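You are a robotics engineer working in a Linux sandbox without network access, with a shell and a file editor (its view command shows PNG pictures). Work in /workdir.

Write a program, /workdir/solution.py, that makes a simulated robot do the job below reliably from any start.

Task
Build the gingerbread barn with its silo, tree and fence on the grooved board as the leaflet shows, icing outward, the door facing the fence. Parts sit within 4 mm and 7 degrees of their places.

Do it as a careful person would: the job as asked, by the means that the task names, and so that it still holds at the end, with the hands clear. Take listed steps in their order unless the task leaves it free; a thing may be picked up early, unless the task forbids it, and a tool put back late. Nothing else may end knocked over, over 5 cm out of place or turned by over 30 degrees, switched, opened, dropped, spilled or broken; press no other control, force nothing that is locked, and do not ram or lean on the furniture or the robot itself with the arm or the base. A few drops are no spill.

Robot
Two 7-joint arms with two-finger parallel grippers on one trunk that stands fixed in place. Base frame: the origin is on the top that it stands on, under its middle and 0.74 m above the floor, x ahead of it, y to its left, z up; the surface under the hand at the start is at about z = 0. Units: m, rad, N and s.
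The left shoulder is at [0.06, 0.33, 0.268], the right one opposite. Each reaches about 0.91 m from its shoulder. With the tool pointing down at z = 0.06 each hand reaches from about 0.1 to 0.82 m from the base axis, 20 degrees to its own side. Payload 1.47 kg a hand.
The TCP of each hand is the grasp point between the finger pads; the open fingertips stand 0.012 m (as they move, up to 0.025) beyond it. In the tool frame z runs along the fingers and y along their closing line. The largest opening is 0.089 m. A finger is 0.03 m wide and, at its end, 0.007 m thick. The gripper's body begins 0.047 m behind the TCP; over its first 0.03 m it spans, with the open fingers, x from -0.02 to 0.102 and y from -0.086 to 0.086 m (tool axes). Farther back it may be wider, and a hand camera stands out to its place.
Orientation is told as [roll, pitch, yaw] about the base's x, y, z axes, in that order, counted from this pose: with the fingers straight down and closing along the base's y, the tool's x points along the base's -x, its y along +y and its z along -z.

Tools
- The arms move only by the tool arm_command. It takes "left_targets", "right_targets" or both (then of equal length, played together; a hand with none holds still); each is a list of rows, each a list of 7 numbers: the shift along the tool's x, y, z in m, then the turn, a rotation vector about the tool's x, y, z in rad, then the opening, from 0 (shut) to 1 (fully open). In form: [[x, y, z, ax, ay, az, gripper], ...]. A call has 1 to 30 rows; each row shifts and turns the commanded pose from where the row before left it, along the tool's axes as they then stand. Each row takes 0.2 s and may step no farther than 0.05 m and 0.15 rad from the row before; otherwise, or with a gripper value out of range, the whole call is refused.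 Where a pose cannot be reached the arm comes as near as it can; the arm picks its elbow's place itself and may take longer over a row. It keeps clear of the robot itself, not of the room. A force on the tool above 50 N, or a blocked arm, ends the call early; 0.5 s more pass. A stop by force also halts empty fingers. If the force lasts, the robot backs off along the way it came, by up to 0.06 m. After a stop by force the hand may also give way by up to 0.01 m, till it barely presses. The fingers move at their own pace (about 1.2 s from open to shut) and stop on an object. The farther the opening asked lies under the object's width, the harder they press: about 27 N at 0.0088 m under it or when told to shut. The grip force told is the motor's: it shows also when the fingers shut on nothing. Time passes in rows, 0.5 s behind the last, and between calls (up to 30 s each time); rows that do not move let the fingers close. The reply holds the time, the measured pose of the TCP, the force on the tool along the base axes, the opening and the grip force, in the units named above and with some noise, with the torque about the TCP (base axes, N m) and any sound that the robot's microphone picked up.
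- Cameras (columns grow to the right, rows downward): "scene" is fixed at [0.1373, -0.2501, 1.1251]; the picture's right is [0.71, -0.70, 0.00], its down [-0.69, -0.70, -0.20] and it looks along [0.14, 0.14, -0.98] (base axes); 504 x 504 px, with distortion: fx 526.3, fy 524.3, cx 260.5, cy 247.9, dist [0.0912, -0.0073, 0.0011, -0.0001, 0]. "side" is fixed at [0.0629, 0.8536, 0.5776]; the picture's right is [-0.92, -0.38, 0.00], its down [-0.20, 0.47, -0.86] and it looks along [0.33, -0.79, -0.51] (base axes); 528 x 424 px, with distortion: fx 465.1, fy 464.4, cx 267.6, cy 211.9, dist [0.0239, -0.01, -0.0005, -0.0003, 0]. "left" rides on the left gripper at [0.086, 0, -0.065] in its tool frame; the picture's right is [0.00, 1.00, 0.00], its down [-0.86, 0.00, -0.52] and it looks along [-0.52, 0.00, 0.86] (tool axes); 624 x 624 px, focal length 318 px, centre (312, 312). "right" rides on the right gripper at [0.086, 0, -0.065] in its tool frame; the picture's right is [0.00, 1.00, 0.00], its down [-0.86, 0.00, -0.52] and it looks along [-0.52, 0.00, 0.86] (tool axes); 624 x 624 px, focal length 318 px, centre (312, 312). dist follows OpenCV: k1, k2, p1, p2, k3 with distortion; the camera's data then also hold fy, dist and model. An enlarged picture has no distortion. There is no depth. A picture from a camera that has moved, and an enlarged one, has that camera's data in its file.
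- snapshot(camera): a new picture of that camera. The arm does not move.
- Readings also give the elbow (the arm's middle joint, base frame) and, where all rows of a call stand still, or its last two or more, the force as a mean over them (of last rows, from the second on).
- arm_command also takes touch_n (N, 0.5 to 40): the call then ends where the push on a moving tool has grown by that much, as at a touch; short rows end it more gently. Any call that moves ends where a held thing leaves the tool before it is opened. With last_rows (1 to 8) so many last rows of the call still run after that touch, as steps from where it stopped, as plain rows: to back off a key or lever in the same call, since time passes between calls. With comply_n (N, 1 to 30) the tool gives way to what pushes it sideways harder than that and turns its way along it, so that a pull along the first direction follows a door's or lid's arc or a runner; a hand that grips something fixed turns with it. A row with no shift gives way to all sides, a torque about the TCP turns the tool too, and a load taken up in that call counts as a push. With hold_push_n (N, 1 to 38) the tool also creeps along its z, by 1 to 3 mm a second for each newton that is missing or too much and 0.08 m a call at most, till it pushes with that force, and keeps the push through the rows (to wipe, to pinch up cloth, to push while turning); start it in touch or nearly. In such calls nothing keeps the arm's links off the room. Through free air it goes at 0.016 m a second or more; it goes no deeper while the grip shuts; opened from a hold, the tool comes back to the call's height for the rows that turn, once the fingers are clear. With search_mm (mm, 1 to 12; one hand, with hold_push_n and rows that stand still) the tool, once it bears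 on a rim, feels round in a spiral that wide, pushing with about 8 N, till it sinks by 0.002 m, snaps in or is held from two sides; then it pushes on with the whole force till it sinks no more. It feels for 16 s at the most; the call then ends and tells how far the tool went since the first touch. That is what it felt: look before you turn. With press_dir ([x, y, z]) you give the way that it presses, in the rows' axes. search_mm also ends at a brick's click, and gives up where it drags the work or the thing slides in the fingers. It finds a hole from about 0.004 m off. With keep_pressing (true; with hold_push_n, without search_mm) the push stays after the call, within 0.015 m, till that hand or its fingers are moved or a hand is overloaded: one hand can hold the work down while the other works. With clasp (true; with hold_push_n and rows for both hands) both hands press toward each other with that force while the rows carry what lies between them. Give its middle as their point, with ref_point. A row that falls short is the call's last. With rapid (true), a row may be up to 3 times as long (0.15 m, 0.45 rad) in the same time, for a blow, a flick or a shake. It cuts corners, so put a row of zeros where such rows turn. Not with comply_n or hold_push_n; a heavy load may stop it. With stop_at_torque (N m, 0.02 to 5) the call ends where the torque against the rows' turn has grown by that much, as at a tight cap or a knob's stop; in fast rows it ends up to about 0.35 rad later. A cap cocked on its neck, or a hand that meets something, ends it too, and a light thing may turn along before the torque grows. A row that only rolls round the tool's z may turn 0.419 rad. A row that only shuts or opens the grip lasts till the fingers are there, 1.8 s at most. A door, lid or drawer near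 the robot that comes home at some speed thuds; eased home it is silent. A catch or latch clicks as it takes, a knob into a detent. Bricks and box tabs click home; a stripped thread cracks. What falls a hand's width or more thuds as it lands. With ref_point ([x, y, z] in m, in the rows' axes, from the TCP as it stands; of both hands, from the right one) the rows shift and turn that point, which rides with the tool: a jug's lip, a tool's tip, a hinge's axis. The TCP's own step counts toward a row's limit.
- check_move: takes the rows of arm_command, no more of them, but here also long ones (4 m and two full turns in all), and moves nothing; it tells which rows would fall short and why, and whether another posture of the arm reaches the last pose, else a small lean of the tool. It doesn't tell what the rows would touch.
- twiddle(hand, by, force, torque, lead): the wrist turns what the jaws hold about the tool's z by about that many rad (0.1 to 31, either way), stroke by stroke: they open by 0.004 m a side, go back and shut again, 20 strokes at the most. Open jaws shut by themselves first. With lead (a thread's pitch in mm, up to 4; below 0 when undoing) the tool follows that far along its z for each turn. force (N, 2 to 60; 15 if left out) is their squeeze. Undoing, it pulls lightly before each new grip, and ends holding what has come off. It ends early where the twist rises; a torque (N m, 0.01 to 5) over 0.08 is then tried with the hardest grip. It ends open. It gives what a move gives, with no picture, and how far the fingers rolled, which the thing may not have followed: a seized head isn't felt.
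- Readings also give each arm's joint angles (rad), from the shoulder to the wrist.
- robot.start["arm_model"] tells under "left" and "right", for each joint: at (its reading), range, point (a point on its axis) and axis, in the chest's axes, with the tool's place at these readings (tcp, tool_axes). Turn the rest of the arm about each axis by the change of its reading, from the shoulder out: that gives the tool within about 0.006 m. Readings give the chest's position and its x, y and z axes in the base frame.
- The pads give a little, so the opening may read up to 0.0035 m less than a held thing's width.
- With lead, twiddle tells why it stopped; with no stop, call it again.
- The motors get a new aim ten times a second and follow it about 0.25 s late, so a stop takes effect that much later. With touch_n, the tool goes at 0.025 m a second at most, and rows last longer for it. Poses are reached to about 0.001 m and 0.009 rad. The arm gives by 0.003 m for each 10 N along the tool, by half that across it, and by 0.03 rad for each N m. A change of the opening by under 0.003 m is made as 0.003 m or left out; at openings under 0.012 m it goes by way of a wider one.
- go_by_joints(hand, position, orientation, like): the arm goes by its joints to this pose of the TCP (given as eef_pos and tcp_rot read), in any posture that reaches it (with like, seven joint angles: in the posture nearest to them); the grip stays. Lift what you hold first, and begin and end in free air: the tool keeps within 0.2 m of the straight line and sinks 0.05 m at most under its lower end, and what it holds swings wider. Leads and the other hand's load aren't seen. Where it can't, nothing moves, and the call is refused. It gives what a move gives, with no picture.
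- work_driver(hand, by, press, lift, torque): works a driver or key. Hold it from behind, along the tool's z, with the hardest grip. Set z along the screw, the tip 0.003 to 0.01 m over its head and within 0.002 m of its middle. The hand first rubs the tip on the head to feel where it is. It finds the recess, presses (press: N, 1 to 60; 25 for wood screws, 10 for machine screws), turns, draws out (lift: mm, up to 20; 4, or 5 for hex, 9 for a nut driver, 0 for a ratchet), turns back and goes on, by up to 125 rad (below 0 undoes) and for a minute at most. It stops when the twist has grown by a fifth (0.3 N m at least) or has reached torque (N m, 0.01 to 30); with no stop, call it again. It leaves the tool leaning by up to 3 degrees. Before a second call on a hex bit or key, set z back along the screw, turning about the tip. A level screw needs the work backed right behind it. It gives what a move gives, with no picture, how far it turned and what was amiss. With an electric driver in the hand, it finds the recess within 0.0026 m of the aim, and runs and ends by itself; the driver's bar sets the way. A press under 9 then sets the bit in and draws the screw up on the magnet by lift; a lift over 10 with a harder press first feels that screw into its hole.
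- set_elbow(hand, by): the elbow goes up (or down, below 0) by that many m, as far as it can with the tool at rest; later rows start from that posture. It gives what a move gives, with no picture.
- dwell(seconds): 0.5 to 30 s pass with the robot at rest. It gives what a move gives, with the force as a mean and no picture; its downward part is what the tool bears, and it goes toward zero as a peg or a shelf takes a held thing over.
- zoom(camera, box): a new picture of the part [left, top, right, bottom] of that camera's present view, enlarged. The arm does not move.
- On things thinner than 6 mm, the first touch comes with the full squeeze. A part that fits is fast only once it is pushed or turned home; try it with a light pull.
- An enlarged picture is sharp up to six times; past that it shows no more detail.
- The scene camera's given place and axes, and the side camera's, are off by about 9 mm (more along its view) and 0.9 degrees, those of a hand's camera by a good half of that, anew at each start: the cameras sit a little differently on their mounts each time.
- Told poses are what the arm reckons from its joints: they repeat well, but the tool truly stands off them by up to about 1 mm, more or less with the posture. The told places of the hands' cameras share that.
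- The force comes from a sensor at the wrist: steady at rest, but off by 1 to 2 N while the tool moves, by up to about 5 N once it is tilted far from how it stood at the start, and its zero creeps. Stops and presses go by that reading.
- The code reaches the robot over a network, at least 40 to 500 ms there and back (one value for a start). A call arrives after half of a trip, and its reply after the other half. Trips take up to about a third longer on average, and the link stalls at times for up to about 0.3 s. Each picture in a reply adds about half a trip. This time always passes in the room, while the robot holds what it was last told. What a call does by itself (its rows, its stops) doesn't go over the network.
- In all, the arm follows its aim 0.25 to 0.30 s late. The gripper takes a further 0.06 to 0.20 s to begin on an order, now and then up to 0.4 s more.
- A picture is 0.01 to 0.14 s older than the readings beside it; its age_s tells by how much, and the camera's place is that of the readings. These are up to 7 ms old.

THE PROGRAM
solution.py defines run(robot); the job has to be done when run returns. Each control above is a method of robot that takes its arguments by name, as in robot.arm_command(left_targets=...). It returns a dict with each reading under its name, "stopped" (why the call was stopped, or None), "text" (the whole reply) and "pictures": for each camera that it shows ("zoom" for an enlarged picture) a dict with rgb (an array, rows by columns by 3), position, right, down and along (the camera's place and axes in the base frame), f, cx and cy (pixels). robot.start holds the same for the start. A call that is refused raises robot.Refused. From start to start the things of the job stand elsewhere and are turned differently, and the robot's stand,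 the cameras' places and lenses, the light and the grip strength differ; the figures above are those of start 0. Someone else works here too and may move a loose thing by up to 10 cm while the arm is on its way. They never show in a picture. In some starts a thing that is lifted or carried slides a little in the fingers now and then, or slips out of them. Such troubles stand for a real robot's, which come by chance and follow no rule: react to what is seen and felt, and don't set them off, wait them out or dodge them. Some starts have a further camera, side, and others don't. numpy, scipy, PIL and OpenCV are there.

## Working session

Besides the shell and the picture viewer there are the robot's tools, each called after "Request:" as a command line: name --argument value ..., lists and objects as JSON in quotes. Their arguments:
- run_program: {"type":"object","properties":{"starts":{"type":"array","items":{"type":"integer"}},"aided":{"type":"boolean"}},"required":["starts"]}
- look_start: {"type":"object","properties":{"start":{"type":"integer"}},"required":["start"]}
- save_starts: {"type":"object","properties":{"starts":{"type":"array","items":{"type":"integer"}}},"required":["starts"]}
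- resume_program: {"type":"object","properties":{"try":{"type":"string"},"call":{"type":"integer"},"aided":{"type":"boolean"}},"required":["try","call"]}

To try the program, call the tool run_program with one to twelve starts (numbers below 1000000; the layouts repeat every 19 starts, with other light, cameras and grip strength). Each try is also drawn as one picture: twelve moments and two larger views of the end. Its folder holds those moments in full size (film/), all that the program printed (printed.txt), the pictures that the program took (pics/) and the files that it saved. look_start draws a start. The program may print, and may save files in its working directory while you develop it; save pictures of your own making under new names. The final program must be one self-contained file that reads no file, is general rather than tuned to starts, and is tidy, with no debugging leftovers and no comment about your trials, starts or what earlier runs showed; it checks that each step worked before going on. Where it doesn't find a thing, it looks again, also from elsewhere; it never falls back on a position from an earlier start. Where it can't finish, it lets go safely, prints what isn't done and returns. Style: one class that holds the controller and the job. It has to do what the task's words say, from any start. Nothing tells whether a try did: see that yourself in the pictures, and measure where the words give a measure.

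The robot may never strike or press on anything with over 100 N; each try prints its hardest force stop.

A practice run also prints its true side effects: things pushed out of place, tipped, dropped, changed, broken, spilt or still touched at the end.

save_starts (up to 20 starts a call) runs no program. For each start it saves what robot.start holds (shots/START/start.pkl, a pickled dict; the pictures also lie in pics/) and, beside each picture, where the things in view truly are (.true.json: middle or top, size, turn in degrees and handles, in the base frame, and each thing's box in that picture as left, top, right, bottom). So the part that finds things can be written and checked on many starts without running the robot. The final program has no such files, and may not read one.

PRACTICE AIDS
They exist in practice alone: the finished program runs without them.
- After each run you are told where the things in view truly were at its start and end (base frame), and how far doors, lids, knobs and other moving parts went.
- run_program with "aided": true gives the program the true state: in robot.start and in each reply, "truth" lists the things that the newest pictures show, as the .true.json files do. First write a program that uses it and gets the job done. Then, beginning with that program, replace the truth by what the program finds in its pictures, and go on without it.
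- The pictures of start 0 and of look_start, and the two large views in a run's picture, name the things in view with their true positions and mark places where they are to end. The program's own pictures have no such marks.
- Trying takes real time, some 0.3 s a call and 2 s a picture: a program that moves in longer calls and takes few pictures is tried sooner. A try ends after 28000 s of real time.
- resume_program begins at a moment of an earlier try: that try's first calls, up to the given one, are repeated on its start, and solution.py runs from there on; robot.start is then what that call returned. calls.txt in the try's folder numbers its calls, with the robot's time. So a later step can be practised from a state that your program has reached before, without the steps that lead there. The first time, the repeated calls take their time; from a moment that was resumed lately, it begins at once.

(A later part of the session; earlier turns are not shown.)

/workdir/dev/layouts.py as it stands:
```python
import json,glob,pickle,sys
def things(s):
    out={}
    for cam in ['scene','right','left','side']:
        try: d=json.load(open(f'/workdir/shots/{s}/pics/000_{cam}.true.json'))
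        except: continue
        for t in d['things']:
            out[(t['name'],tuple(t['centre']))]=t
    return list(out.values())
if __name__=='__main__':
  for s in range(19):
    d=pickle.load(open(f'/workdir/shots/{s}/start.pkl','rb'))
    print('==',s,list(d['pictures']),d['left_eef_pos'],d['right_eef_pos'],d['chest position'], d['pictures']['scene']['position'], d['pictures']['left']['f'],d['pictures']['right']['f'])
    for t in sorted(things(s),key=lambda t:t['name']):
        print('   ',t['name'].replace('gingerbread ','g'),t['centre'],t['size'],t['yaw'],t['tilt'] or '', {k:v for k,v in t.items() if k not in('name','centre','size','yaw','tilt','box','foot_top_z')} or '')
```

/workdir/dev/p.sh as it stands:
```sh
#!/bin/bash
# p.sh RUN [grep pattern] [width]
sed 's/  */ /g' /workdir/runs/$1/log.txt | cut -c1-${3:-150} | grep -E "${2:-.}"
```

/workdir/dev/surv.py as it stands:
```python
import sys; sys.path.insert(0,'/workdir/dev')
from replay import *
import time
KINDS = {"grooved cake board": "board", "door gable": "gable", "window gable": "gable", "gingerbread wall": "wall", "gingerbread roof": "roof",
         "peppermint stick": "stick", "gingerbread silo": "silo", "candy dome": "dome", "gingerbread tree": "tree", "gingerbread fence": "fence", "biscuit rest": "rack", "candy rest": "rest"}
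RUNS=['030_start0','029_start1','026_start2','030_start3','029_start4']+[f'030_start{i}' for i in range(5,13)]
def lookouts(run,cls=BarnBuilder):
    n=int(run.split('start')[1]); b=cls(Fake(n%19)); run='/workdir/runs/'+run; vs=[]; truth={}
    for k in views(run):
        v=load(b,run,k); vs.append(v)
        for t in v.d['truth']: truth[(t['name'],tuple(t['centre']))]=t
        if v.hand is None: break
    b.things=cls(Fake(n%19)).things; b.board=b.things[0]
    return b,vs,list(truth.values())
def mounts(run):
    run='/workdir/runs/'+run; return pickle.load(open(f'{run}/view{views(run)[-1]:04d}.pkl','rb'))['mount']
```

Request:
run_program --starts '[31,32,33,34,35,36,37,38,39,40,42,30]'

```text
start 31: the program ran to its end; ended at 1045 s after 491 calls; force stops 0; side effects: none; picture: runs/040_start31/film.png
truly, at the start (base frame, m): grooved cake board middle [0.401, 0.165, 0.01], turned -96.0 degrees; door gable middle [0.421, 0.372, 0.055], turned -93.0 degrees; window gable middle [0.347, -0.071, 0.055], turned -81.0 degrees; gingerbread wall middle [0.369, 0.375, 0.034], turned -93.0 degrees; gingerbread roof middle [0.207, 0.144, 0.012], turned 41.0 degrees; gingerbread wall middle [0.295, -0.08, 0.034], turned -81.0 degrees; gingerbread roof middle [0.266, -0.259, 0.012], turned -172.0 degrees; peppermint stick middle [0.313, 0.518, 0.02], turned -156.0 degrees; gingerbread silo middle [0.422, -0.268, 0.043], turned 120.0 degrees; candy dome middle [0.432, -0.029, 0.015], turned -114.0 degrees; gingerbread tree middle [0.244, -0.089, 0.044], turned -81.0 degrees; gingerbread fence middle [0.317, 0.378, 0.025], turned -93.0 degrees; biscuit rest middle [0.295, -0.08, 0.009], turned -81.0 degrees; biscuit rest middle [0.369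, 0.375, 0.009], turned -93.0 degrees; gingerbread leaflet middle [0.628, 0.203, 0.133], turned -92.0 degrees; candy rest middle [0.313, 0.518, 0.01], turned -66.0 degrees
truly, at the end (base frame, m): grooved cake board middle [0.401, 0.165, 0.01], turned -96.0 degrees; door gable middle [0.381, 0.205, 0.057], turned -96.0 degrees; window gable middle [0.475, 0.196, 0.057], turned 84.0 degrees; gingerbread wall middle [0.432, 0.242, 0.036], turned 175.0 degrees; gingerbread roof middle [0.432, 0.236, 0.092], turned 84.0 degrees; gingerbread wall middle [0.424, 0.159, 0.036], turned -6.0 degrees; gingerbread roof middle [0.424, 0.165, 0.092], turned -96.0 degrees; peppermint stick middle [0.429, 0.2, 0.113], turned 84.0 degrees; gingerbread silo middle [0.44, 0.087, 0.051], turned -179.0 degrees; candy dome middle [0.44, 0.087, 0.102], turned -111.0 degrees; gingerbread tree middle [0.354, 0.093, 0.046], turned -95.0 degrees; gingerbread fence middle [0.333, 0.21, 0.027], turned 84.0 degrees
The barn is built.
seated 11 hops 16 slides []

start 32: the program ran to its end; ended at 1035 s after 492 calls; force stops 0; side effects: none; picture: runs/040_start32/film.png
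truly, at the start (base frame, m): grooved cake board middle [0.359, 0.217, 0.01], turned -172.0 degrees; door gable middle [0.3, 0.403, 0.055], turned -89.0 degrees; window gable middle [0.233, 0.01, 0.055], turned -69.0 degrees; gingerbread wall middle [0.248, 0.403, 0.034], turned -89.0 degrees; gingerbread roof middle [0.249, 0.562, 0.012], turned 54.0 degrees; gingerbread wall middle [0.185, -0.009, 0.034], turned -69.0 degrees; gingerbread roof middle [0.381, -0.123, 0.012], turned -161.0 degrees; peppermint stick middle [0.492, 0.471, 0.02], turned -175.0 degrees; gingerbread silo middle [0.372, -0.229, 0.043], turned 100.0 degrees; candy dome middle [0.376, -0.004, 0.015], turned -27.0 degrees; gingerbread tree middle [0.137, -0.028, 0.044], turned -69.0 degrees; gingerbread fence middle [0.196, 0.402, 0.025], turned -89.0 degrees; biscuit rest middle [0.248, 0.403, 0.009], turned -89.0 degrees; gingerbread leaflet middle [0.629, 0.19, 0.133], turned -88.0 degrees; candy rest middle [0.492, 0.471, 0.01], turned -85.0 degrees; mixing bowl middle [0.585, -0.3, 0.058], turned -90.0 degrees
truly, at the end (base frame, m): grooved cake board middle [0.358, 0.217, 0.01], turned -172.0 degrees; door gable middle [0.393, 0.245, 0.057], turned -171.0 degrees; window gable middle [0.407, 0.152, 0.057], turned 8.0 degrees; gingerbread wall middle [0.44, 0.205, 0.036], turned 98.0 degrees; gingerbread roof middle [0.364, 0.194, 0.092], turned 9.0 degrees; gingerbread wall middle [0.359, 0.193, 0.036], turned -82.0 degrees; gingerbread roof middle [0.435, 0.204, 0.092], turned -171.0 degrees; peppermint stick middle [0.4, 0.198, 0.113], turned -171.0 degrees; gingerbread silo middle [0.291, 0.161, 0.051], turned 156.0 degrees; candy dome middle [0.292, 0.161, 0.102], turned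 -8.0 degrees; gingerbread tree middle [0.277, 0.245, 0.046], turned 8.0 degrees; gingerbread fence middle [0.386, 0.294, 0.027], turned 8.0 degrees
The barn is built.
seated 11 hops 15 slides []

start 33: the program did not end by itself; ended at 121 s after 71 calls; force stops 0; side effects: none; picture: runs/040_start33/film.png
truly, at the start (base frame, m): grooved cake board middle [0.252, 0.194, 0.01], turned 165.0 degrees; door gable middle [0.305, 0.414, 0.055], turned -76.0 degrees; window gable middle [0.312, -0.039, 0.055], turned -96.0 degrees; gingerbread wall middle [0.254, 0.402, 0.034], turned -76.0 degrees; gingerbread roof middle [0.144, 0.566, 0.012], turned 165.0 degrees; gingerbread wall middle [0.26, -0.034, 0.034], turned -96.0 degrees; gingerbread roof middle [0.05, -0.199, 0.012], turned -47.0 degrees; peppermint stick middle [0.308, 0.608, 0.02], turned -149.0 degrees; gingerbread silo middle [0.303, -0.185, 0.043], turned 7.0 degrees; candy dome middle [0.416, 0.002, 0.015], turned 24.0 degrees; gingerbread tree middle [0.208, -0.029, 0.044], turned -96.0 degrees; gingerbread fence middle [0.204, 0.389, 0.025], turned -76.0 degrees; gingerbread leaflet middle [0.554, 0.271, 0.133], turned -96.0 degrees; biscuit rest middle [0.26, -0.034, 0.009], turned -96.0 degrees; biscuit rest middle [0.254, 0.402, 0.009], turned -76.0 degrees; candy rest middle [0.308, 0.608, 0.01], turned -59.0 degrees
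truly, at the end (base frame, m): grooved cake board middle [0.252, 0.194, 0.01], turned 165.0 degrees; door gable middle [0.305, 0.414, 0.055], turned -76.0 degrees; window gable middle [0.312, -0.039, 0.055], turned -96.0 degrees; gingerbread wall middle [0.254, 0.402, 0.034], turned -76.0 degrees; gingerbread roof middle [0.144, 0.566, 0.012], turned 165.0 degrees; gingerbread wall middle [0.26, -0.034, 0.034], turned -96.0 degrees; gingerbread roof middle [0.05, -0.199, 0.012], turned -47.0 degrees; peppermint stick middle [0.308, 0.608, 0.02], turned -149.0 degrees; gingerbread silo middle [0.303, -0.185, 0.043], turned 7.0 degrees; candy dome middle [0.416, 0.002, 0.015], turned 24.0 degrees; gingerbread tree middle [0.208, -0.029, 0.044], turned -96.0 degrees; gingerbread fence middle [0.204, 0.389, 0.025], turned -76.0 degrees; biscuit rest middle [0.26, -0.034, 0.009], turned -96.0 degrees; gingerbread leaflet middle [0.554, 0.271, 0.133], turned -96.0 degrees; biscuit rest middle [0.254, 0.402, 0.009], turned -76.0 degrees

start 34: the program ran to its end; ended at 1317 s after 669 calls; force stops 0; side effects: none; picture: runs/040_start34/film.png
truly, at the start (base frame, m): grooved cake board middle [0.288, 0.147, 0.01], turned -93.0 degrees; door gable middle [0.448, 0.377, 0.055], turned -90.0 degrees; window gable middle [0.27, -0.055, 0.055], turned -97.0 degrees; gingerbread wall middle [0.396, 0.377, 0.034], turned -90.0 degrees; gingerbread roof middle [0.2, 0.548, 0.012], turned -20.0 degrees; gingerbread wall middle [0.218, -0.049, 0.034], turned -97.0 degrees; gingerbread roof middle [0.347, -0.271, 0.012], turned 63.0 degrees; peppermint stick middle [0.303, 0.555, 0.02], turned 160.0 degrees; gingerbread silo middle [0.456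, -0.114, 0.043], turned -152.0 degrees; candy dome middle [0.381, -0.051, 0.015], turned 172.0 degrees; gingerbread tree middle [0.167, -0.043, 0.044], turned -97.0 degrees; gingerbread fence middle [0.344, 0.377, 0.025], turned -90.0 degrees; gingerbread leaflet middle [0.608, 0.193, 0.133], turned -95.0 degrees; biscuit rest middle [0.396, 0.377, 0.009], turned -90.0 degrees; mixing bowl middle [0.585, -0.35, 0.058], turned -90.0 degrees; candy rest middle [0.303, 0.555, 0.01], turned -110.0 degrees
truly, at the end (base frame, m): grooved cake board middle [0.288, 0.147, 0.01], turned -93.0 degrees; door gable middle [0.266, 0.186, 0.057], turned -93.0 degrees; window gable middle [0.362, 0.182, 0.057], turned 87.0 degrees; gingerbread wall middle [0.317, 0.226, 0.036], turned 177.0 degrees; gingerbread roof middle [0.312, 0.149, 0.092], turned -93.0 degrees; gingerbread wall middle [0.313, 0.143, 0.036], turned -3.0 degrees; gingerbread roof middle [0.316, 0.219, 0.092], turned -93.0 degrees; peppermint stick middle [0.314, 0.184, 0.113], turned -93.0 degrees; gingerbread silo middle [0.331, 0.072, 0.051], turned -129.0 degrees; candy dome middle [0.33, 0.071, 0.102], turned -179.0 degrees; gingerbread tree middle [0.244, 0.074, 0.046], turned -93.0 degrees; gingerbread fence middle [0.218, 0.189, 0.027], turned -93.0 degrees
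Setback: the fingers missed the roof.
The barn is built.
seated 11 hops 32 slides [('door', '22'), ('fence', '3'), ('roof', '3'), ('wall', '4'), ('window', '6')]

start 35: the program did not end by itself; ended at 111 s after 63 calls; force stops 0; side effects: none; picture: runs/040_start35/film.png
truly, at the start (base frame, m): grooved cake board middle [0.253, 0.035, 0.01], turned 163.0 degrees; door gable middle [0.427, 0.249, 0.055], turned -83.0 degrees; window gable middle [0.357, -0.171, 0.055], turned -90.0 degrees; gingerbread wall middle [0.375, 0.243, 0.034], turned -83.0 degrees; gingerbread roof middle [0.255, 0.418, 0.012], turned 25.0 degrees; gingerbread wall middle [0.305, -0.171, 0.034], turned -90.0 degrees; gingerbread roof middle [0.292, -0.439, 0.012], turned 174.0 degrees; peppermint stick middle [0.377, 0.447, 0.02], turned -178.0 degrees; gingerbread silo middle [0.267, -0.266, 0.043], turned -97.0 degrees; candy dome middle [0.444, -0.136, 0.015], turned 47.0 degrees; gingerbread tree middle [0.253, -0.171, 0.044], turned -90.0 degrees; gingerbread fence middle [0.324, 0.237, 0.025], turned -83.0 degrees; gingerbread leaflet middle [0.62, 0.127, 0.133], turned -85.0 degrees; biscuit rest middle [0.305, -0.171, 0.009], turned -90.0 degrees; mixing bowl middle [0.585, -0.45, 0.058], turned -90.0 degrees; biscuit rest middle [0.375, 0.243, 0.009], turned -83.0 degrees
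truly, at the end (base frame, m): grooved cake board middle [0.253, 0.035, 0.01], turned 163.0 degrees; door gable middle [0.427, 0.249, 0.055], turned -83.0 degrees; window gable middle [0.357, -0.171, 0.055], turned -90.0 degrees; gingerbread wall middle [0.375, 0.243, 0.034], turned -83.0 degrees; gingerbread roof middle [0.255, 0.418, 0.012], turned 25.0 degrees; gingerbread wall middle [0.305, -0.171, 0.034], turned -90.0 degrees; gingerbread roof middle [0.292, -0.439, 0.012], turned 174.0 degrees; peppermint stick middle [0.377, 0.447, 0.02], turned -178.0 degrees; gingerbread silo middle [0.267, -0.266, 0.043], turned -97.0 degrees; candy dome middle [0.444, -0.136, 0.015], turned 47.0 degrees; gingerbread tree middle [0.253, -0.171, 0.044], turned -90.0 degrees; gingerbread fence middle [0.324, 0.237, 0.025], turned -83.0 degrees; gingerbread leaflet middle [0.62, 0.127, 0.133], turned -85.0 degrees

start 36: the program ran to its end; ended at 1187 s after 491 calls; force stops 0; side effects: none; picture: runs/040_start36/film.png
truly, at the start (base frame, m): grooved cake board middle [0.213, 0.078, 0.01], turned -5.0 degrees; door gable middle [0.326, 0.298, 0.055], turned -70.0 degrees; window gable middle [0.335, -0.15, 0.055], turned -115.0 degrees; gingerbread wall middle [0.277, 0.28, 0.034], turned -70.0 degrees; gingerbread roof middle [0.188, 0.558, 0.012], turned -174.0 degrees; gingerbread wall middle [0.287, -0.128, 0.034], turned -115.0 degrees; gingerbread roof middle [0.36, -0.317, 0.012], turned 136.0 degrees; peppermint stick middle [0.413, 0.513, 0.02], turned -155.0 degrees; gingerbread silo middle [0.367, -0.446, 0.043], turned 80.0 degrees; candy dome middle [0.411, -0.12, 0.015], turned 7.0 degrees; gingerbread tree middle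 [0.24, -0.106, 0.044], turned -115.0 degrees; gingerbread fence middle [0.228, 0.263, 0.025], turned -70.0 degrees; gingerbread leaflet middle [0.602, 0.057, 0.133], turned -86.0 degrees; biscuit rest middle [0.287, -0.128, 0.009], turned -115.0 degrees; biscuit rest middle [0.277, 0.28, 0.009], turned -70.0 degrees; mixing bowl middle [0.585, -0.4, 0.058], turned -90.0 degrees
truly, at the end (base frame, m): grooved cake board middle [0.213, 0.078, 0.01], turned -5.0 degrees; door gable middle [0.173, 0.058, 0.057], turned -5.0 degrees; window gable middle [0.181, 0.152, 0.057], turned 175.0 degrees; gingerbread wall middle [0.219, 0.101, 0.036], turned 84.0 degrees; gingerbread roof middle [0.213, 0.102, 0.092], turned -5.0 degrees; gingerbread wall middle [0.136, 0.108, 0.036], turned -95.0 degrees; gingerbread roof middle [0.142, 0.109, 0.092], turned 175.0 degrees; peppermint stick middle [0.178, 0.107, 0.113], turned 175.0 degrees; gingerbread silo middle [0.291, 0.117, 0.051], turned 176.0 degrees; candy dome middle [0.29, 0.117, 0.102], turned 32.0 degrees; gingerbread tree middle [0.285, 0.031, 0.046], turned 175.0 degrees; gingerbread fence middle [0.169, 0.01, 0.027], turned 175.0 degrees
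The barn is built.
seated 11 hops 15 slides [('door', '7')]

start 37: the program ran to its end; ended at 1187 s after 550 calls; force stops 0; side effects: none; picture: runs/040_start37/film.png
truly, at the start (base frame, m): grooved cake board middle [0.308, 0.144, 0.01], turned -84.0 degrees; door gable middle [0.423, 0.386, 0.055], turned -80.0 degrees; window gable middle [0.421, -0.084, 0.055], turned -104.0 degrees; gingerbread wall middle [0.372, 0.376, 0.034], turned -80.0 degrees; gingerbread roof middle [0.055, 0.221, 0.012], turned -89.0 degrees; gingerbread wall middle [0.37, -0.071, 0.034], turned -104.0 degrees; gingerbread roof middle [0.345, -0.272, 0.012], turned 179.0 degrees; peppermint stick middle [0.336, 0.523, 0.02], turned 162.0 degrees; gingerbread silo middle [0.239, -0.021, 0.043], turned -130.0 degrees; candy dome middle [0.158, -0.132, 0.015], turned -168.0 degrees; gingerbread tree middle [0.32, -0.059, 0.044], turned -104.0 degrees; gingerbread fence middle [0.321, 0.367, 0.025], turned -80.0 degrees; biscuit rest middle [0.37, -0.071, 0.009], turned -104.0 degrees; biscuit rest middle [0.372, 0.376, 0.009], turned -80.0 degrees; gingerbread leaflet middle [0.576, 0.124, 0.133], turned -88.0 degrees; mixing bowl middle [0.585, -0.35, 0.058], turned -90.0 degrees
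truly, at the end (base frame, m): grooved cake board middle [0.308, 0.144, 0.01], turned -84.0 degrees; door gable middle [0.281, 0.18, 0.057], turned -84.0 degrees; window gable middle [0.375, 0.189, 0.057], turned 96.0 degrees; gingerbread wall middle [0.324, 0.225, 0.036], turned -174.0 degrees; gingerbread roof middle [0.325, 0.22, 0.092], turned -84.0 degrees; gingerbread wall middle [0.332, 0.143, 0.036], turned 6.0 degrees; gingerbread roof middle [0.333, 0.149, 0.092], turned -84.0 degrees; peppermint stick middle [0.33, 0.184, 0.113], turned -84.0 degrees; gingerbread silo middle [0.361, 0.074, 0.051], turned -132.0 degrees; candy dome middle [0.361, 0.075, 0.102], turned -117.0 degrees; gingerbread tree middle [0.276, 0.064, 0.046], turned -85.0 degrees; gingerbread fence middle [0.233, 0.175, 0.027], turned 96.0 degrees
The barn is built.
seated 11 hops 25 slides []

start 38: the program ran to its end; ended at 1314 s after 592 calls; force stops 0; side effects: none; picture: runs/040_start38/film.png
truly, at the start (base frame, m): grooved cake board middle [0.315, 0.054, 0.01], turned -83.0 degrees; door gable middle [0.377, 0.279, 0.055], turned -94.0 degrees; window gable middle [0.317, -0.193, 0.055], turned -96.0 degrees; gingerbread wall middle [0.325, 0.282, 0.034], turned -94.0 degrees; gingerbread roof middle [0.103, 0.193, 0.012], turned -34.0 degrees; gingerbread wall middle [0.265, -0.187, 0.034], turned -96.0 degrees; gingerbread roof middle [0.378, -0.464, 0.012], turned -71.0 degrees; peppermint stick middle [0.353, 0.419, 0.02], turned 170.0 degrees; gingerbread silo middle [0.439, -0.202, 0.043], turned -44.0 degrees; candy dome middle [0.434, -0.113, 0.015], turned -171.0 degrees; gingerbread tree middle [0.214, -0.181, 0.044], turned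 -96.0 degrees; gingerbread fence middle [0.274, 0.286, 0.025], turned -94.0 degrees; gingerbread leaflet middle [0.614, 0.113, 0.133], turned -96.0 degrees; biscuit rest middle [0.325, 0.282, 0.009], turned -94.0 degrees; biscuit rest middle [0.265, -0.187, 0.009], turned -96.0 degrees; mixing bowl middle [0.585, -0.45, 0.058], turned -90.0 degrees
truly, at the end (base frame, m): grooved cake board middle [0.315, 0.054, 0.01], turned -83.0 degrees; door gable middle [0.287, 0.089, 0.057], turned -83.0 degrees; window gable middle [0.381, 0.101, 0.057], turned 97.0 degrees; gingerbread wall middle [0.329, 0.136, 0.036], turned -173.0 degrees; gingerbread roof middle [0.338, 0.06, 0.092], turned 97.0 degrees; gingerbread wall middle [0.34, 0.053, 0.036], turned 7.0 degrees; gingerbread roof middle [0.33, 0.13, 0.092], turned 97.0 degrees; peppermint stick middle [0.334, 0.095, 0.113], turned -83.0 degrees; gingerbread silo middle [0.37, -0.015, 0.051], turned -17.0 degrees; candy dome middle [0.369, -0.015, 0.102], turned -163.0 degrees; gingerbread tree middle [0.285, -0.026, 0.046], turned -83.0 degrees; gingerbread fence middle [0.238, 0.082, 0.027], turned 97.0 degrees
Setback: the right hand did not arrive (stopped in row 4 (right hand): the held thing left the tool; the commanded pose is now the measured one).
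The barn is built.
seated 11 hops 18 slides [('silo', '16')]

start 39: the program ran to its end; ended at 1227 s after 605 calls; force stops 0; side effects: none; picture: runs/040_start39/film.png
truly, at the start (base frame, m): grooved cake board middle [0.203, 0.157, 0.01], turned 86.0 degrees; door gable middle [0.395, 0.346, 0.055], turned -100.0 degrees; window gable middle [0.418, -0.079, 0.055], turned -114.0 degrees; gingerbread wall middle [0.344, 0.355, 0.034], turned -100.0 degrees; gingerbread roof middle [0.198, 0.504, 0.012], turned -140.0 degrees; gingerbread wall middle [0.371, -0.059, 0.034], turned -114.0 degrees; gingerbread roof middle [0.133, -0.126, 0.012], turned -164.0 degrees; peppermint stick middle [0.485, 0.44, 0.02], turned -174.0 degrees; gingerbread silo middle [0.392, -0.193, 0.043], turned 122.0 degrees; candy dome middle [0.21, -0.274, 0.015], turned 164.0 degrees; gingerbread tree middle [0.323, -0.038, 0.044], turned -114.0 degrees; gingerbread fence middle [0.293, 0.365, 0.025], turned -100.0 degrees; biscuit rest middle [0.371, -0.059, 0.009], turned -114.0 degrees; biscuit rest middle [0.344, 0.355, 0.009], turned -100.0 degrees; gingerbread leaflet middle [0.585, 0.146, 0.133], turned -92.0 degrees; candy rest middle [0.485, 0.44, 0.01], turned -84.0 degrees
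truly, at the end (base frame, m): grooved cake board middle [0.203, 0.157, 0.01], turned 86.0 degrees; door gable middle [0.223, 0.117, 0.057], turned 86.0 degrees; window gable middle [0.128, 0.124, 0.057], turned -94.0 degrees; gingerbread wall middle [0.173, 0.079, 0.036], turned -5.0 degrees; gingerbread roof middle [0.173, 0.085, 0.092], turned -94.0 degrees; gingerbread wall middle [0.179, 0.162, 0.036], turned 175.0 degrees; gingerbread roof middle [0.18, 0.156, 0.092], turned 86.0 degrees; peppermint stick middle [0.176, 0.121, 0.113], turned -94.0 degrees; gingerbread silo middle [0.164, 0.234, 0.051], turned 175.0 degrees; candy dome middle [0.163, 0.235, 0.102], turned 147.0 degrees; gingerbread tree middle [0.249, 0.229, 0.046], turned -94.0 degrees; gingerbread fence middle [0.272, 0.113, 0.027], turned -94.0 degrees
Setback: the right hand finds no way.
The barn is built.
seated 11 hops 12 slides []

start 40: the program did not end by itself; ended at 103 s after 40 calls; force stops 0; side effects: none; picture: runs/040_start40/film.png
truly, at the start (base frame, m): grooved cake board middle [0.228, -0.262, 0.01], turned 92.0 degrees; door gable middle [0.35, -0.072, 0.055], turned -87.0 degrees; window gable middle [0.275, -0.496, 0.055], turned -79.0 degrees; gingerbread wall middle [0.298, -0.075, 0.034], turned -87.0 degrees; gingerbread roof middle [0.428, 0.073, 0.012], turned -89.0 degrees; gingerbread wall middle [0.224, -0.506, 0.034], turned -79.0 degrees; gingerbread roof middle [-0.007, -0.501, 0.012], turned -162.0 degrees; peppermint stick middle [0.241, 0.062, 0.02], turned -177.0 degrees; gingerbread silo middle [-0.036, -0.274, 0.043], turned -50.0 degrees; candy dome middle [0.231, -0.684, 0.015], turned 15.0 degrees; gingerbread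 tree middle [0.172, -0.516, 0.044], turned -79.0 degrees; gingerbread fence middle [0.246, -0.077, 0.025], turned -87.0 degrees; gingerbread leaflet middle [0.509, -0.23, 0.133], turned -91.0 degrees; biscuit rest middle [0.298, -0.075, 0.009], turned -87.0 degrees; candy rest middle [0.241, 0.062, 0.01], turned -87.0 degrees; biscuit rest middle [0.224, -0.506, 0.009], turned -79.0 degrees
truly, at the end (base frame, m): grooved cake board middle [0.228, -0.262, 0.01], turned 92.0 degrees; door gable middle [0.35, -0.072, 0.055], turned -87.0 degrees; window gable middle [0.275, -0.496, 0.055], turned -79.0 degrees; gingerbread wall middle [0.298, -0.075, 0.034], turned -87.0 degrees; gingerbread roof middle [0.428, 0.073, 0.012], turned -89.0 degrees; gingerbread wall middle [0.224, -0.506, 0.034], turned -79.0 degrees; gingerbread roof middle [-0.007, -0.501, 0.012], turned -162.0 degrees; peppermint stick middle [0.241, 0.062, 0.02], turned -177.0 degrees; gingerbread silo middle [-0.036, -0.274, 0.043], turned -50.0 degrees; candy dome middle [0.231, -0.684, 0.015], turned 15.0 degrees; gingerbread tree middle [0.172, -0.516, 0.044], turned -79.0 degrees; gingerbread fence middle [0.246, -0.077, 0.025], turned -87.0 degrees

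start 42: the program ran to its end; ended at 1131 s after 491 calls; force stops 0; side effects: none; picture: runs/040_start42/film.png
truly, at the start (base frame, m): grooved cake board middle [0.291, 0.204, 0.01], turned 87.0 degrees; door gable middle [0.406, 0.431, 0.055], turned -96.0 degrees; window gable middle [0.286, -0.052, 0.055], turned -124.0 degrees; gingerbread wall middle [0.354, 0.437, 0.034], turned -96.0 degrees; gingerbread roof middle [0.276, 0.613, 0.012], turned -7.0 degrees; gingerbread wall middle [0.243, -0.023, 0.034], turned -124.0 degrees; gingerbread roof middle [0.366, -0.241, 0.012], turned 25.0 degrees; peppermint stick middle [0.393, 0.617, 0.02], turned -154.0 degrees; gingerbread silo middle [0.471, -0.078, 0.043], turned 55.0 degrees; candy dome middle [0.227, -0.263, 0.015], turned 147.0 degrees; gingerbread tree middle [0.199, 0.005, 0.044], turned -124.0 degrees; gingerbread fence middle [0.302, 0.442, 0.025], turned -96.0 degrees; gingerbread leaflet middle [0.609, 0.198, 0.133], turned -97.0 degrees; biscuit rest middle [0.354, 0.437, 0.009], turned -96.0 degrees; biscuit rest middle [0.243, -0.023, 0.009], turned -124.0 degrees; mixing bowl middle [0.585, -0.3, 0.058], turned -90.0 degrees
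truly, at the end (base frame, m): grooved cake board middle [0.291, 0.204, 0.01], turned 87.0 degrees; door gable middle [0.312, 0.165, 0.057], turned 87.0 degrees; window gable middle [0.218, 0.171, 0.057], turned -93.0 degrees; gingerbread wall middle [0.262, 0.126, 0.036], turned -3.0 degrees; gingerbread roof middle [0.267, 0.203, 0.092], turned -93.0 degrees; gingerbread wall middle [0.267, 0.209, 0.036], turned 177.0 degrees; gingerbread roof middle [0.263, 0.133, 0.092], turned 87.0 degrees; peppermint stick middle [0.265, 0.168, 0.113], turned -93.0 degrees; gingerbread silo middle [0.25, 0.281, 0.051], turned -47.0 degrees; candy dome middle [0.25, 0.281, 0.102], turned 82.0 degrees; gingerbread tree middle [0.336, 0.278, 0.046], turned -93.0 degrees; gingerbread fence middle [0.361, 0.162, 0.027], turned -93.0 degrees
The barn is built.
seated 11 hops 13 slides []

start 30: the program ran to its end; ended at 1181 s after 541 calls; force stops 0; side effects: none; picture: runs/040_start30/film.png
truly, at the start (base frame, m): grooved cake board middle [0.235, 0.149, 0.01], turned -81.0 degrees; door gable middle [0.296, 0.397, 0.055], turned -96.0 degrees; window gable middle [0.247, -0.115, 0.055], turned -112.0 degrees; gingerbread wall middle [0.244, 0.403, 0.034], turned -96.0 degrees; gingerbread roof middle [0.17, 0.579, 0.012], turned 138.0 degrees; gingerbread wall middle [0.199, -0.096, 0.034], turned -112.0 degrees; gingerbread roof middle [0.249, -0.252, 0.012], turned -54.0 degrees; peppermint stick middle [0.292, 0.548, 0.02], turned -154.0 degrees; gingerbread silo middle [0.405, 0.055, 0.043], turned -108.0 degrees; candy dome middle [0.36, -0.026, 0.015], turned 126.0 degrees; gingerbread tree middle [0.151, -0.076, 0.044], turned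 -112.0 degrees; gingerbread fence middle [0.192, 0.408, 0.025], turned -96.0 degrees; gingerbread leaflet middle [0.573, 0.186, 0.133], turned -88.0 degrees; biscuit rest middle [0.244, 0.403, 0.009], turned -96.0 degrees; biscuit rest middle [0.199, -0.096, 0.009], turned -112.0 degrees; candy rest middle [0.292, 0.548, 0.01], turned -64.0 degrees
truly, at the end (base frame, m): grooved cake board middle [0.235, 0.149, 0.01], turned -81.0 degrees; door gable middle [0.206, 0.183, 0.057], turned -81.0 degrees; window gable middle [0.299, 0.198, 0.057], turned 99.0 degrees; gingerbread wall middle [0.245, 0.231, 0.036], turned -171.0 degrees; gingerbread roof middle [0.249, 0.226, 0.092], turned 99.0 degrees; gingerbread wall middle [0.259, 0.15, 0.036], turned 9.0 degrees; gingerbread roof middle [0.259, 0.155, 0.092], turned -81.0 degrees; peppermint stick middle [0.253, 0.19, 0.113], turned 99.0 degrees; gingerbread silo middle [0.292, 0.083, 0.051], turned -103.0 degrees; candy dome middle [0.292, 0.082, 0.102], turned 148.0 degrees; gingerbread tree middle [0.208, 0.067, 0.046], turned -80.0 degrees; gingerbread fence middle [0.157, 0.175, 0.027], turned -81.0 degrees
The barn is built.
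seated 11 hops 18 slides []
```

```bash
cd /workdir; for s in 33 35 40; do echo == $s; ls runs/040_start$s | grep -v view | head; cat runs/040_start$s/printed.txt | tail -5; tail -4 runs/040_start$s/calls.txt | cut -c1-200; tail -3 runs/040_start$s/log.txt | cut -c1-200; ls -l --time-style=full-iso runs/040_start$s | tail -3; done; free -m; df -h /workdir /tmp; dmesg 2>/dev/null | tail -5; cat /sys/fs/cgroup/memory.max /sys/fs/cgroup/memory.events 2>/dev/null; grep -h "^cpu" runs/040*/log.txt
```

```text
== 33
calls.txt
film
film.png
log.txt
pics
printed.txt
solution.py
68 116.8 s zoom
69 117.2 s check_move
70 120.5 s arm_command
71 120.9 s zoom
[42 t=74.1] found board 0.3442 [257.63 195.68   1.42] -15.13
[42 t=74.1] found board 0.6649 [257.45 195.6    0.79] 164.7
[42 t=74.1] found board 0.3449 [257.63 195.68   1.42] -15.13
-rw-r--r-- 1 agent agent    1397 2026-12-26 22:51:03.512288145 +0000 view0056.pkl
-rw-r--r-- 1 agent agent    1397 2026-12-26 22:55:25.565758860 +0000 view0062.pkl
-rw-r--r-- 1 agent agent    1397 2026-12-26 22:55:31.053131785 +0000 view0068.pkl
== 35
calls.txt
film
film.png
log.txt
pics
printed.txt
solution.py
60 106.6 s arm_command
61 106.7 s zoom
62 106.9 s check_move
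63 110.7 s arm_command
[41 t=72.3] found board 0.2663 [256.94  36.08  -1.13] -17.35
[41 t=72.3] found board 0.1362 [621.12  25.07  -0.01] 95.15
[41 t=72.3] found board 0.08775 [627.     7.46   0.03] -86.96
-rw-r--r-- 1 agent agent    1397 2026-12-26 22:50:59.103866612 +0000 view0049.pkl
-rw-r--r-- 1 agent agent    1397 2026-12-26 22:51:02.948810042 +0000 view0055.pkl
-rw-r--r-- 1 agent agent    1397 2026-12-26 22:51:07.532629511 +0000 view0061.pkl
== 40
calls.txt
film
film.png
pics
printed.txt
solution.py
37 97.9 s snapshot
38 102.0 s go_by_joints
39 102.4 s snapshot
40 103.0 s zoom
-rw-r--r-- 1 agent agent    1238 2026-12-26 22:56:33.486061870 +0000 view0037.pkl
-rw-r--r-- 1 agent agent    1238 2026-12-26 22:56:36.027694568 +0000 view0039.pkl
-rw-r--r-- 1 agent agent    1070 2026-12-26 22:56:36.911727051 +0000 view0040.pkl
               total        used        free      shared  buff/cache   available
Mem:            3984         365        2808          13        1049        3619
Swap:              0           0           0
Filesystem      Size  Used Avail Use% Mounted on
/dev/vda        252G  7.8G   74G  10% /
/dev/vda        252G  7.8G   74G  10% /
cpu 60.531884116
cpu 64.130982864
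cpu 61.990748803
cpu 76.174033628
cpu 61.286581744
cpu 64.573377923
cpu 69.905986075
cpu 63.965580649
cpu 63.091323641tail: cannot open 'runs/040_start40/log.txt' for reading: No such file or directory
```

```bash
cd /workdir; for s in 34 37 38 39; do echo == $s; dev/p.sh 040_start$s "plan|lowered|SLID|TROUBLE|tracked|lies|GRIP CH" 110 | awk '{ if ($3=="lowered" && $0 ~ /(0|0 0) True -?[0-1]\./ && $0 !~ / [1-9][0-9]* True/) next; print }' | cut -c1-100; done
```

```text
== 34
[119 t=286.1] plan window gable left 0 0.3888 0
[140 t=322.3] SLID window gable 6
[143 t=330.6] lowered window gable 0 True 8.876 [0. 0. 0.] [-0.15 0.62 8.88]
[146 t=336.7] lowered window gable 1 True 9.178 [-0.05 -1.1 0. ] [-0.2 0.12 9.18]
[149 t=344.6] lowered window gable 2 True -0.7123 [ 0.05 1.1 -0. ] [ 0.8 0.37 -0.71]
[157 t=356.1] plan door gable left 0 0.8464 0
[177 t=389.2] SLID door gable 22
[180 t=397.1] lowered door gable 0 True 11.44 [0. 0. 0.] [ 0.14 -0.47 11.44]
[183 t=402.4] lowered door gable 1 True 11.14 [ 0.05 1.1 -0. ] [-1.08 -0.04 11.14]
[188 t=410.7] lowered door gable 2 True 9.129 [-0.05 -1.1 0. ] [1.85 0.58 9.13]
[205 t=441.7] plan door gable left 0 0.7889 0
[232 t=487.7] plan wall left 0 1.413 20
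[252 t=516.7] SLID wall 4
[266 t=545.3] plan wall left 0 0.4258 0
[311 t=631.1] plan roof left 0 2.188 0
[334 t=672.9] plan roof left 0 3.604 28
[343 t=687.2] TROUBLE the fingers missed the roof
[408 t=816.8] tracked roof 3 [np.float64(0.8), np.float64(0.8), np.float64(0.8), np.float64(0.8), np
[408 t=816.8] lies roof [ 401.65 -275.14 12.03] [ 5.85 2.87 999.98]
[416 t=837.4] plan roof left 0 4.647 28
[429 t=860.7] SLID roof 3
[454 t=910.6] plan stick left 0 2.951 0
[471 t=940.9] lowered stick 0 True 2.187 [0. 0. 0.] [ 0.07 -0.41 2.19]
[482 t=962.4] plan silo right 0 0.01334 0
[497 t=989.9] lowered silo 0 True 9.825 [0. 0. 0.] [1. 0.38 9.82]
[500 t=995.0] lowered silo 1 True 11.13 [ 0.59 -0.38 0. ] [-0.59 0.82 11.13]
[503 t=1000.6] lowered silo 2 True 10.22 [-0.59 0.38 -0. ] [ 0.72 -0.03 10.22]
[506 t=1006.4] lowered silo 3 True 10.02 [-0.04 -0.7 0. ] [ 0.4 0.74 10.02]
[509 t=1011.7] lowered silo 4 True 10.62 [ 0.62 0.32 -0. ] [ 0.24 -1.06 10.62]
[512 t=1017.4] lowered silo 5 True 10.02 [-0.62 -0.32 0. ] [ 0.28 0.86 10.02]
[515 t=1023.3] lowered silo 6 True 9.72 [ 0.04 0.7 -0. ] [ 0.67 -0.17 9.72]
[518 t=1028.8] lowered silo 7 True 11.02 [ 0.55 -1.08 0. ] [-0.57 0.81 11.02]
[521 t=1033.7] lowered silo 8 True 11.91 [ 1.21 -0.06 0. ] [-1.2 -0.45 11.91]
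[524 t=1039.6] lowered silo 9 True 9.709 [-1.21 0.06 -0. ] [ 1.53 -0.44 9.71]
[527 t=1044.9] lowered silo 10 True 10.21 [-0.55 1.08 -0. ] [ 1.08 -0.83 10.21]
[530 t=1049.9] lowered silo 11 True 11.81 [ 1.18 -0.76 0. ] [-1.77 -0.66 11.81]
[533 t=1057.9] lowered silo 12 True -0.06081 [-1.18 0.76 -0. ] [ 1.58 -0.05 -0.06]
[545 t=1081.3] plan dome left 0 2.272 0
[568 t=1121.2] plan fence left 0 9.256 0
[594 t=1173.4] plan fence right 0 3.576 0
[606 t=1191.3] SLID fence 3
[609 t=1199.2] lowered fence 0 True 9.477 [0. 0. 0.] [-0.16 -0.35 9.48]
[612 t=1204.5] lowered fence 1 True 10.13 [-0.06 -1.1 -0. ] [-1.22 -0.12 10.13]
[617 t=1214.7] lowered fence 2 True -0.3052 [0.06 1.1 0. ] [ 1.21 -0.46 -0.31]
[625 t=1227.0] plan tree right 0 1.886 0
== 37
[122 t=311.0] plan window gable left 0 0.457 0
[142 t=354.5] lowered window gable 0 True 8.483 [0. 0. 0.] [-0.2 0.77 8.48]
[145 t=360.6] lowered window gable 1 True 9.775 [ 0.11 -1.09 0. ] [-1.25 -0.52 9.78]
[148 t=366.9] lowered window gable 2 True 9.776 [-0.11 1.09 -0. ] [ 0.83 -0.71 9.78]
[151 t=373.0] lowered window gable 3 True 9.389 [-0.9 -0.64 -0.01] [-1.09 0.79 9.39]
[154 t=379.0] lowered window gable 4 True 10.28 [ 1.01 -0.45 0.01] [-0.99 -1. 10.28]
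[157 t=387.7] lowered window gable 5 True -0.7058 [-1.01 0.45 -0.01] [ 0.21 0.96 -0.71]
[165 t=400.5] plan door gable left 0 0.1 0
[188 t=442.1] lowered door gable 0 True 9.644 [0. 0. 0.] [-0.42 0.66 9.64]
[191 t=448.4] lowered door gable 1 True 9.652 [-0.11 1.09 -0. ] [-0.6 0.27 9.65]
[194 t=453.8] lowered door gable 2 True 11.26 [ 0.11 -1.09 0. ] [ 1.05 -0.15 11.26]
[197 t=460.2] lowered door gable 3 True 9.151 [0.9 0.64 0.01] [-0.99 0.97 9.15]
[200 t=466.4] lowered door gable 4 True 9.671 [-1.01 0.45 -0.01] [-0.56 -1.22 9.67]
[205 t=475.5] lowered door gable 5 True 10.26 [ 1.01 -0.45 0.01] [ 0.03 1.28 10.26]
[210 t=483.9] lowered door gable 6 True 10.78 [-0.9 -0.64 -0.01] [ 0.54 -1. 10.78]
[215 t=493.2] lowered door gable 7 True 7.171 [0.79 1.74 0.01] [-1.21 0.86 7.17]
[220 t=504.4] lowered door gable 8 True -0.1076 [-1.12 1.55 -0.01] [-1. -1.07 -0.11]
[231 t=525.7] plan wall right 0 1.409 20
[267 t=600.0] plan wall left 0 0.2401 0
[324 t=719.0] plan roof left 1 6.34 28
[352 t=777.4] plan roof right 0 2.081 0
[390 t=860.0] plan stick left 0 2.988 0
[417 t=919.2] plan silo right 0 0.009517 0
[446 t=980.6] plan dome left 0 2.629 0
[469 t=1025.6] plan fence left 0 5.22 0
[485 t=1058.6] lowered fence 0 True 9.785 [0. 0. 0.] [-0.32 -0.15 9.79]
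[488 t=1066.9] lowered fence 1 True 0.4187 [-0.1 1.1 0. ] [-0.89 0.33 0.42]
[499 t=1088.7] plan tree right 0 1.837 0
== 38
[129 t=339.5] plan window gable right 0 0.4412 0
[164 t=413.3] plan door gable left 0 0.1278 0
[187 t=457.2] lowered door gable 0 True 11.31 [0. 0. 0.] [ 0.55 -0.31 11.31]
[190 t=465.5] lowered door gable 1 True 1.708 [-0.14 1.09 -0. ] [-0.26 0.76 1.71]
[198 t=478.3] plan wall left 0 0.2684 0
[230 t=543.2] plan wall left 0 1.498 20
[275 t=639.6] plan roof right 0 3.318 28
[299 t=690.1] plan roof right 0 3.843 28
[340 t=780.7] plan stick left 0 3.169 0
[357 t=815.6] lowered stick 0 True 2.765 [0. 0. 0.] [0.19 0.15 2.77]
[368 t=842.3] plan silo right 0 0.02266 0
[380 t=865.0] SLID silo 16
[383 t=874.3] lowered silo 0 True 10.74 [0. 0. 0.] [ 0.05 0.61 10.74]
[388 t=884.1] lowered silo 1 True 10.29 [-0.27 -0.65 0. ] [-0.22 0.38 10.29]
[391 t=890.1] lowered silo 2 True 10.96 [ 0.27 0.64 -0. ] [ 0.52 0.17 10.96]
[396 t=900.5] lowered silo 3 True 10.92 [-0.7 -0.08 0. ] [-0.06 0.57 10.92]
[399 t=906.5] lowered silo 4 True 11.53 [ 0.42 -0.56 -0. ] [-0.14 -0.03 11.53]
[404 t=918.0] lowered silo 5 True 0.991 [-0.42 0.56 0. ] [0.56 0.08 0.99]
[412 t=933.0] plan dome right 0 2.258 0
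[424] GRIP CHANGED (15.1, 39.6) (0.0, 35.1)
[424 t=954.8] TROUBLE the right hand did not arrive (stopped in row 4 (right hand): the held thing l
[493 t=1110.2] tracked dome 3 [np.float64(0.9), np.float64(0.89), np.float64(0.88), np.float64(0.85)
[493 t=1110.2] lies dome [ 437.62 -110.56 15.54] [ 33.74 -0.02 999.43]
[497 t=1121.3] plan dome right 0 2.417 0
[523 t=1172.8] plan fence left 0 4.074 12
[539 t=1207.8] lowered fence 0 True 10.7 [0. 0. 0.] [ 0.44 -0.11 10.7 ]
[544 t=1218.8] lowered fence 1 True 0.711 [-0.14 1.09 -0. ] [-0.6 0.12 0.71]
[552 t=1232.7] plan tree left 0 2.378 0
== 39
[121 t=297.6] plan window gable right 0 0.5108 0
[156 t=361.9] plan door gable left 0 0.3111 0
[192 t=425.5] plan wall left 0 0.7203 0
[228 t=494.7] plan wall right 0 2.089 20
[278 t=588.1] plan roof left 0 2.549 15
[308 t=648.1] plan roof right 0 4.807 28
[321 t=672.0] TROUBLE the right hand finds no way
[405 t=833.2] plan roof left 2 5.411 28
[454 t=934.8] plan stick left 0 4.512 0
[481 t=989.1] plan silo right 0 1.987 15
[505 t=1037.3] plan dome right 0 5.379 28
[540 t=1101.1] plan fence left 0 4.022 12
[566 t=1153.6] plan tree right 0 3.325 0
```

```bash
cd /workdir; cat dev/finds.py; cat dev/finds.sh; grep -n "view.maps\|view.warm\|view.yellow\|view.rgb\|\.maps\b" dev/main.py dev/*.py | grep -v main_ | cut -c1-170 | sort -u
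```

```text
"""Offline check of the first survey's finds against the layout's truth."""
import sys; sys.path.insert(0,'/workdir/dev')
from surv import *
from layouts import things
import os
class B(BarnBuilder):
    def note(self,*w): self.notes.append(w)
def one(run,kinds):
    b,vs,_=lookouts(run,B); b.notes=[]; n=int(run.split('start')[1]); T=things(n%19)
    m=mounts(run)
    for v in vs:
        if v.hand: v.pose=v.tool@m[v.hand]
    out=[]
    for th in b.things:
        if th.kind in ('gable','wall','tree','fence'):
            t=[t for t in T if KINDS.get(t['name'])==th.kind and not t.get('used')][0]; t['used']=1
            th.pose=spot(t['centre'][0]*1000,t['centre'][1]*1000,6,t['yaw']*DEG); continue
        if th.kind not in kinds: continue
        b.notes=[]
        ok=b.find(vs,th)
        if th.kind=='board' and ok:
            seen=b.fit(vs[-1:],b.board,b.board.pose,[0.02,0.02]+[1e-4]*3+[0.03,1e-4],0.025)[0]; vs[-1].pose=b.board.pose@inv(seen)@vs[-1].pose
        name={'rack':'wall','rest':'stick'}.get(th.kind,th.kind)
        sup=max([w[2] for w in b.notes if w[0]=='found'],default=0); h=[w[1] for w in b.notes if w[0]=='hunted']
        e=min(norm(np.array(t['centre'][:2])-th.pose[:2,3]) for t in T if KINDS.get(t['name'])==name)*1000 if ok else 999
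        if not ok and os.environ.get("V"): print([w[2:] for w in b.notes if w[0]=="found"],[t["centre"] for t in T if KINDS.get(t["name"])==name])
        out.append(f"{th.kind[:4]} {h[0] if h else 0:.1f}/{sup:.2f}"+(f" !!{e:.0f}" if e>8 else ''))
    print(run,' | '.join(out),flush=True)
if __name__=='__main__':
    kinds=sys.argv[1].split(',')
    for r in sys.argv[2:]: one(r,kinds)
#!/bin/bash
# finds.sh KINDS RUN...
K=$1; shift; cd /workdir; printf "%s\n" "$@" | OMP_NUM_THREADS=1 OPENBLAS_NUM_THREADS=1 xargs -P2 -n3 python3 dev/finds.py $K | sort
dev/main.py:579:        colours = profile(view.rgb)
dev/main.py:581:        likeness = sum(profile(view.maps[p]) * (paints == p)[:, None] for p in set(paints))
dev/main.py:702:        mask = np.zeros(view.warm.shape, np.uint8)
dev/main.py:718:        paint, white = thing.shape.paint, view.maps["white"]
dev/main.py:719:        regions = {"biscuit": np.maximum.reduce([ramp(view.warm - 0.6 * view.yellow, 0.03, 0.07), view.maps["biscuit"],
dev/main.py:720:                                                 view.maps["green"] * (thing.kind != "silo")]),
dev/main.py:721:                   "white": ramp(white, 0.25, 0.4) * ramp(np.hypot(view.warm, view.yellow), 0.25, 0.15),
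dev/main.py:722:                   "blue": ramp(view.warm + view.yellow, 0.3, 0.1) * ramp(white, 0.5, 0.35), "red": view.maps["red"]}
dev/main.py:839:            for key, image in (("any", np.ones(view.warm.shape)), *((key, view.maps[key]) for key in ("icing", "green"))):
dev/main.py:858:            wood = (np.abs(view.warm - WOOD[0]) < 0.07) & (np.abs(view.yellow - WOOD[1]) < 0.16)
dev/vis.py:94:    for p in set(s.paint[i]): F[s.paint[i]==p]=profile(v.maps[p])[s.paint[i]==p]
```

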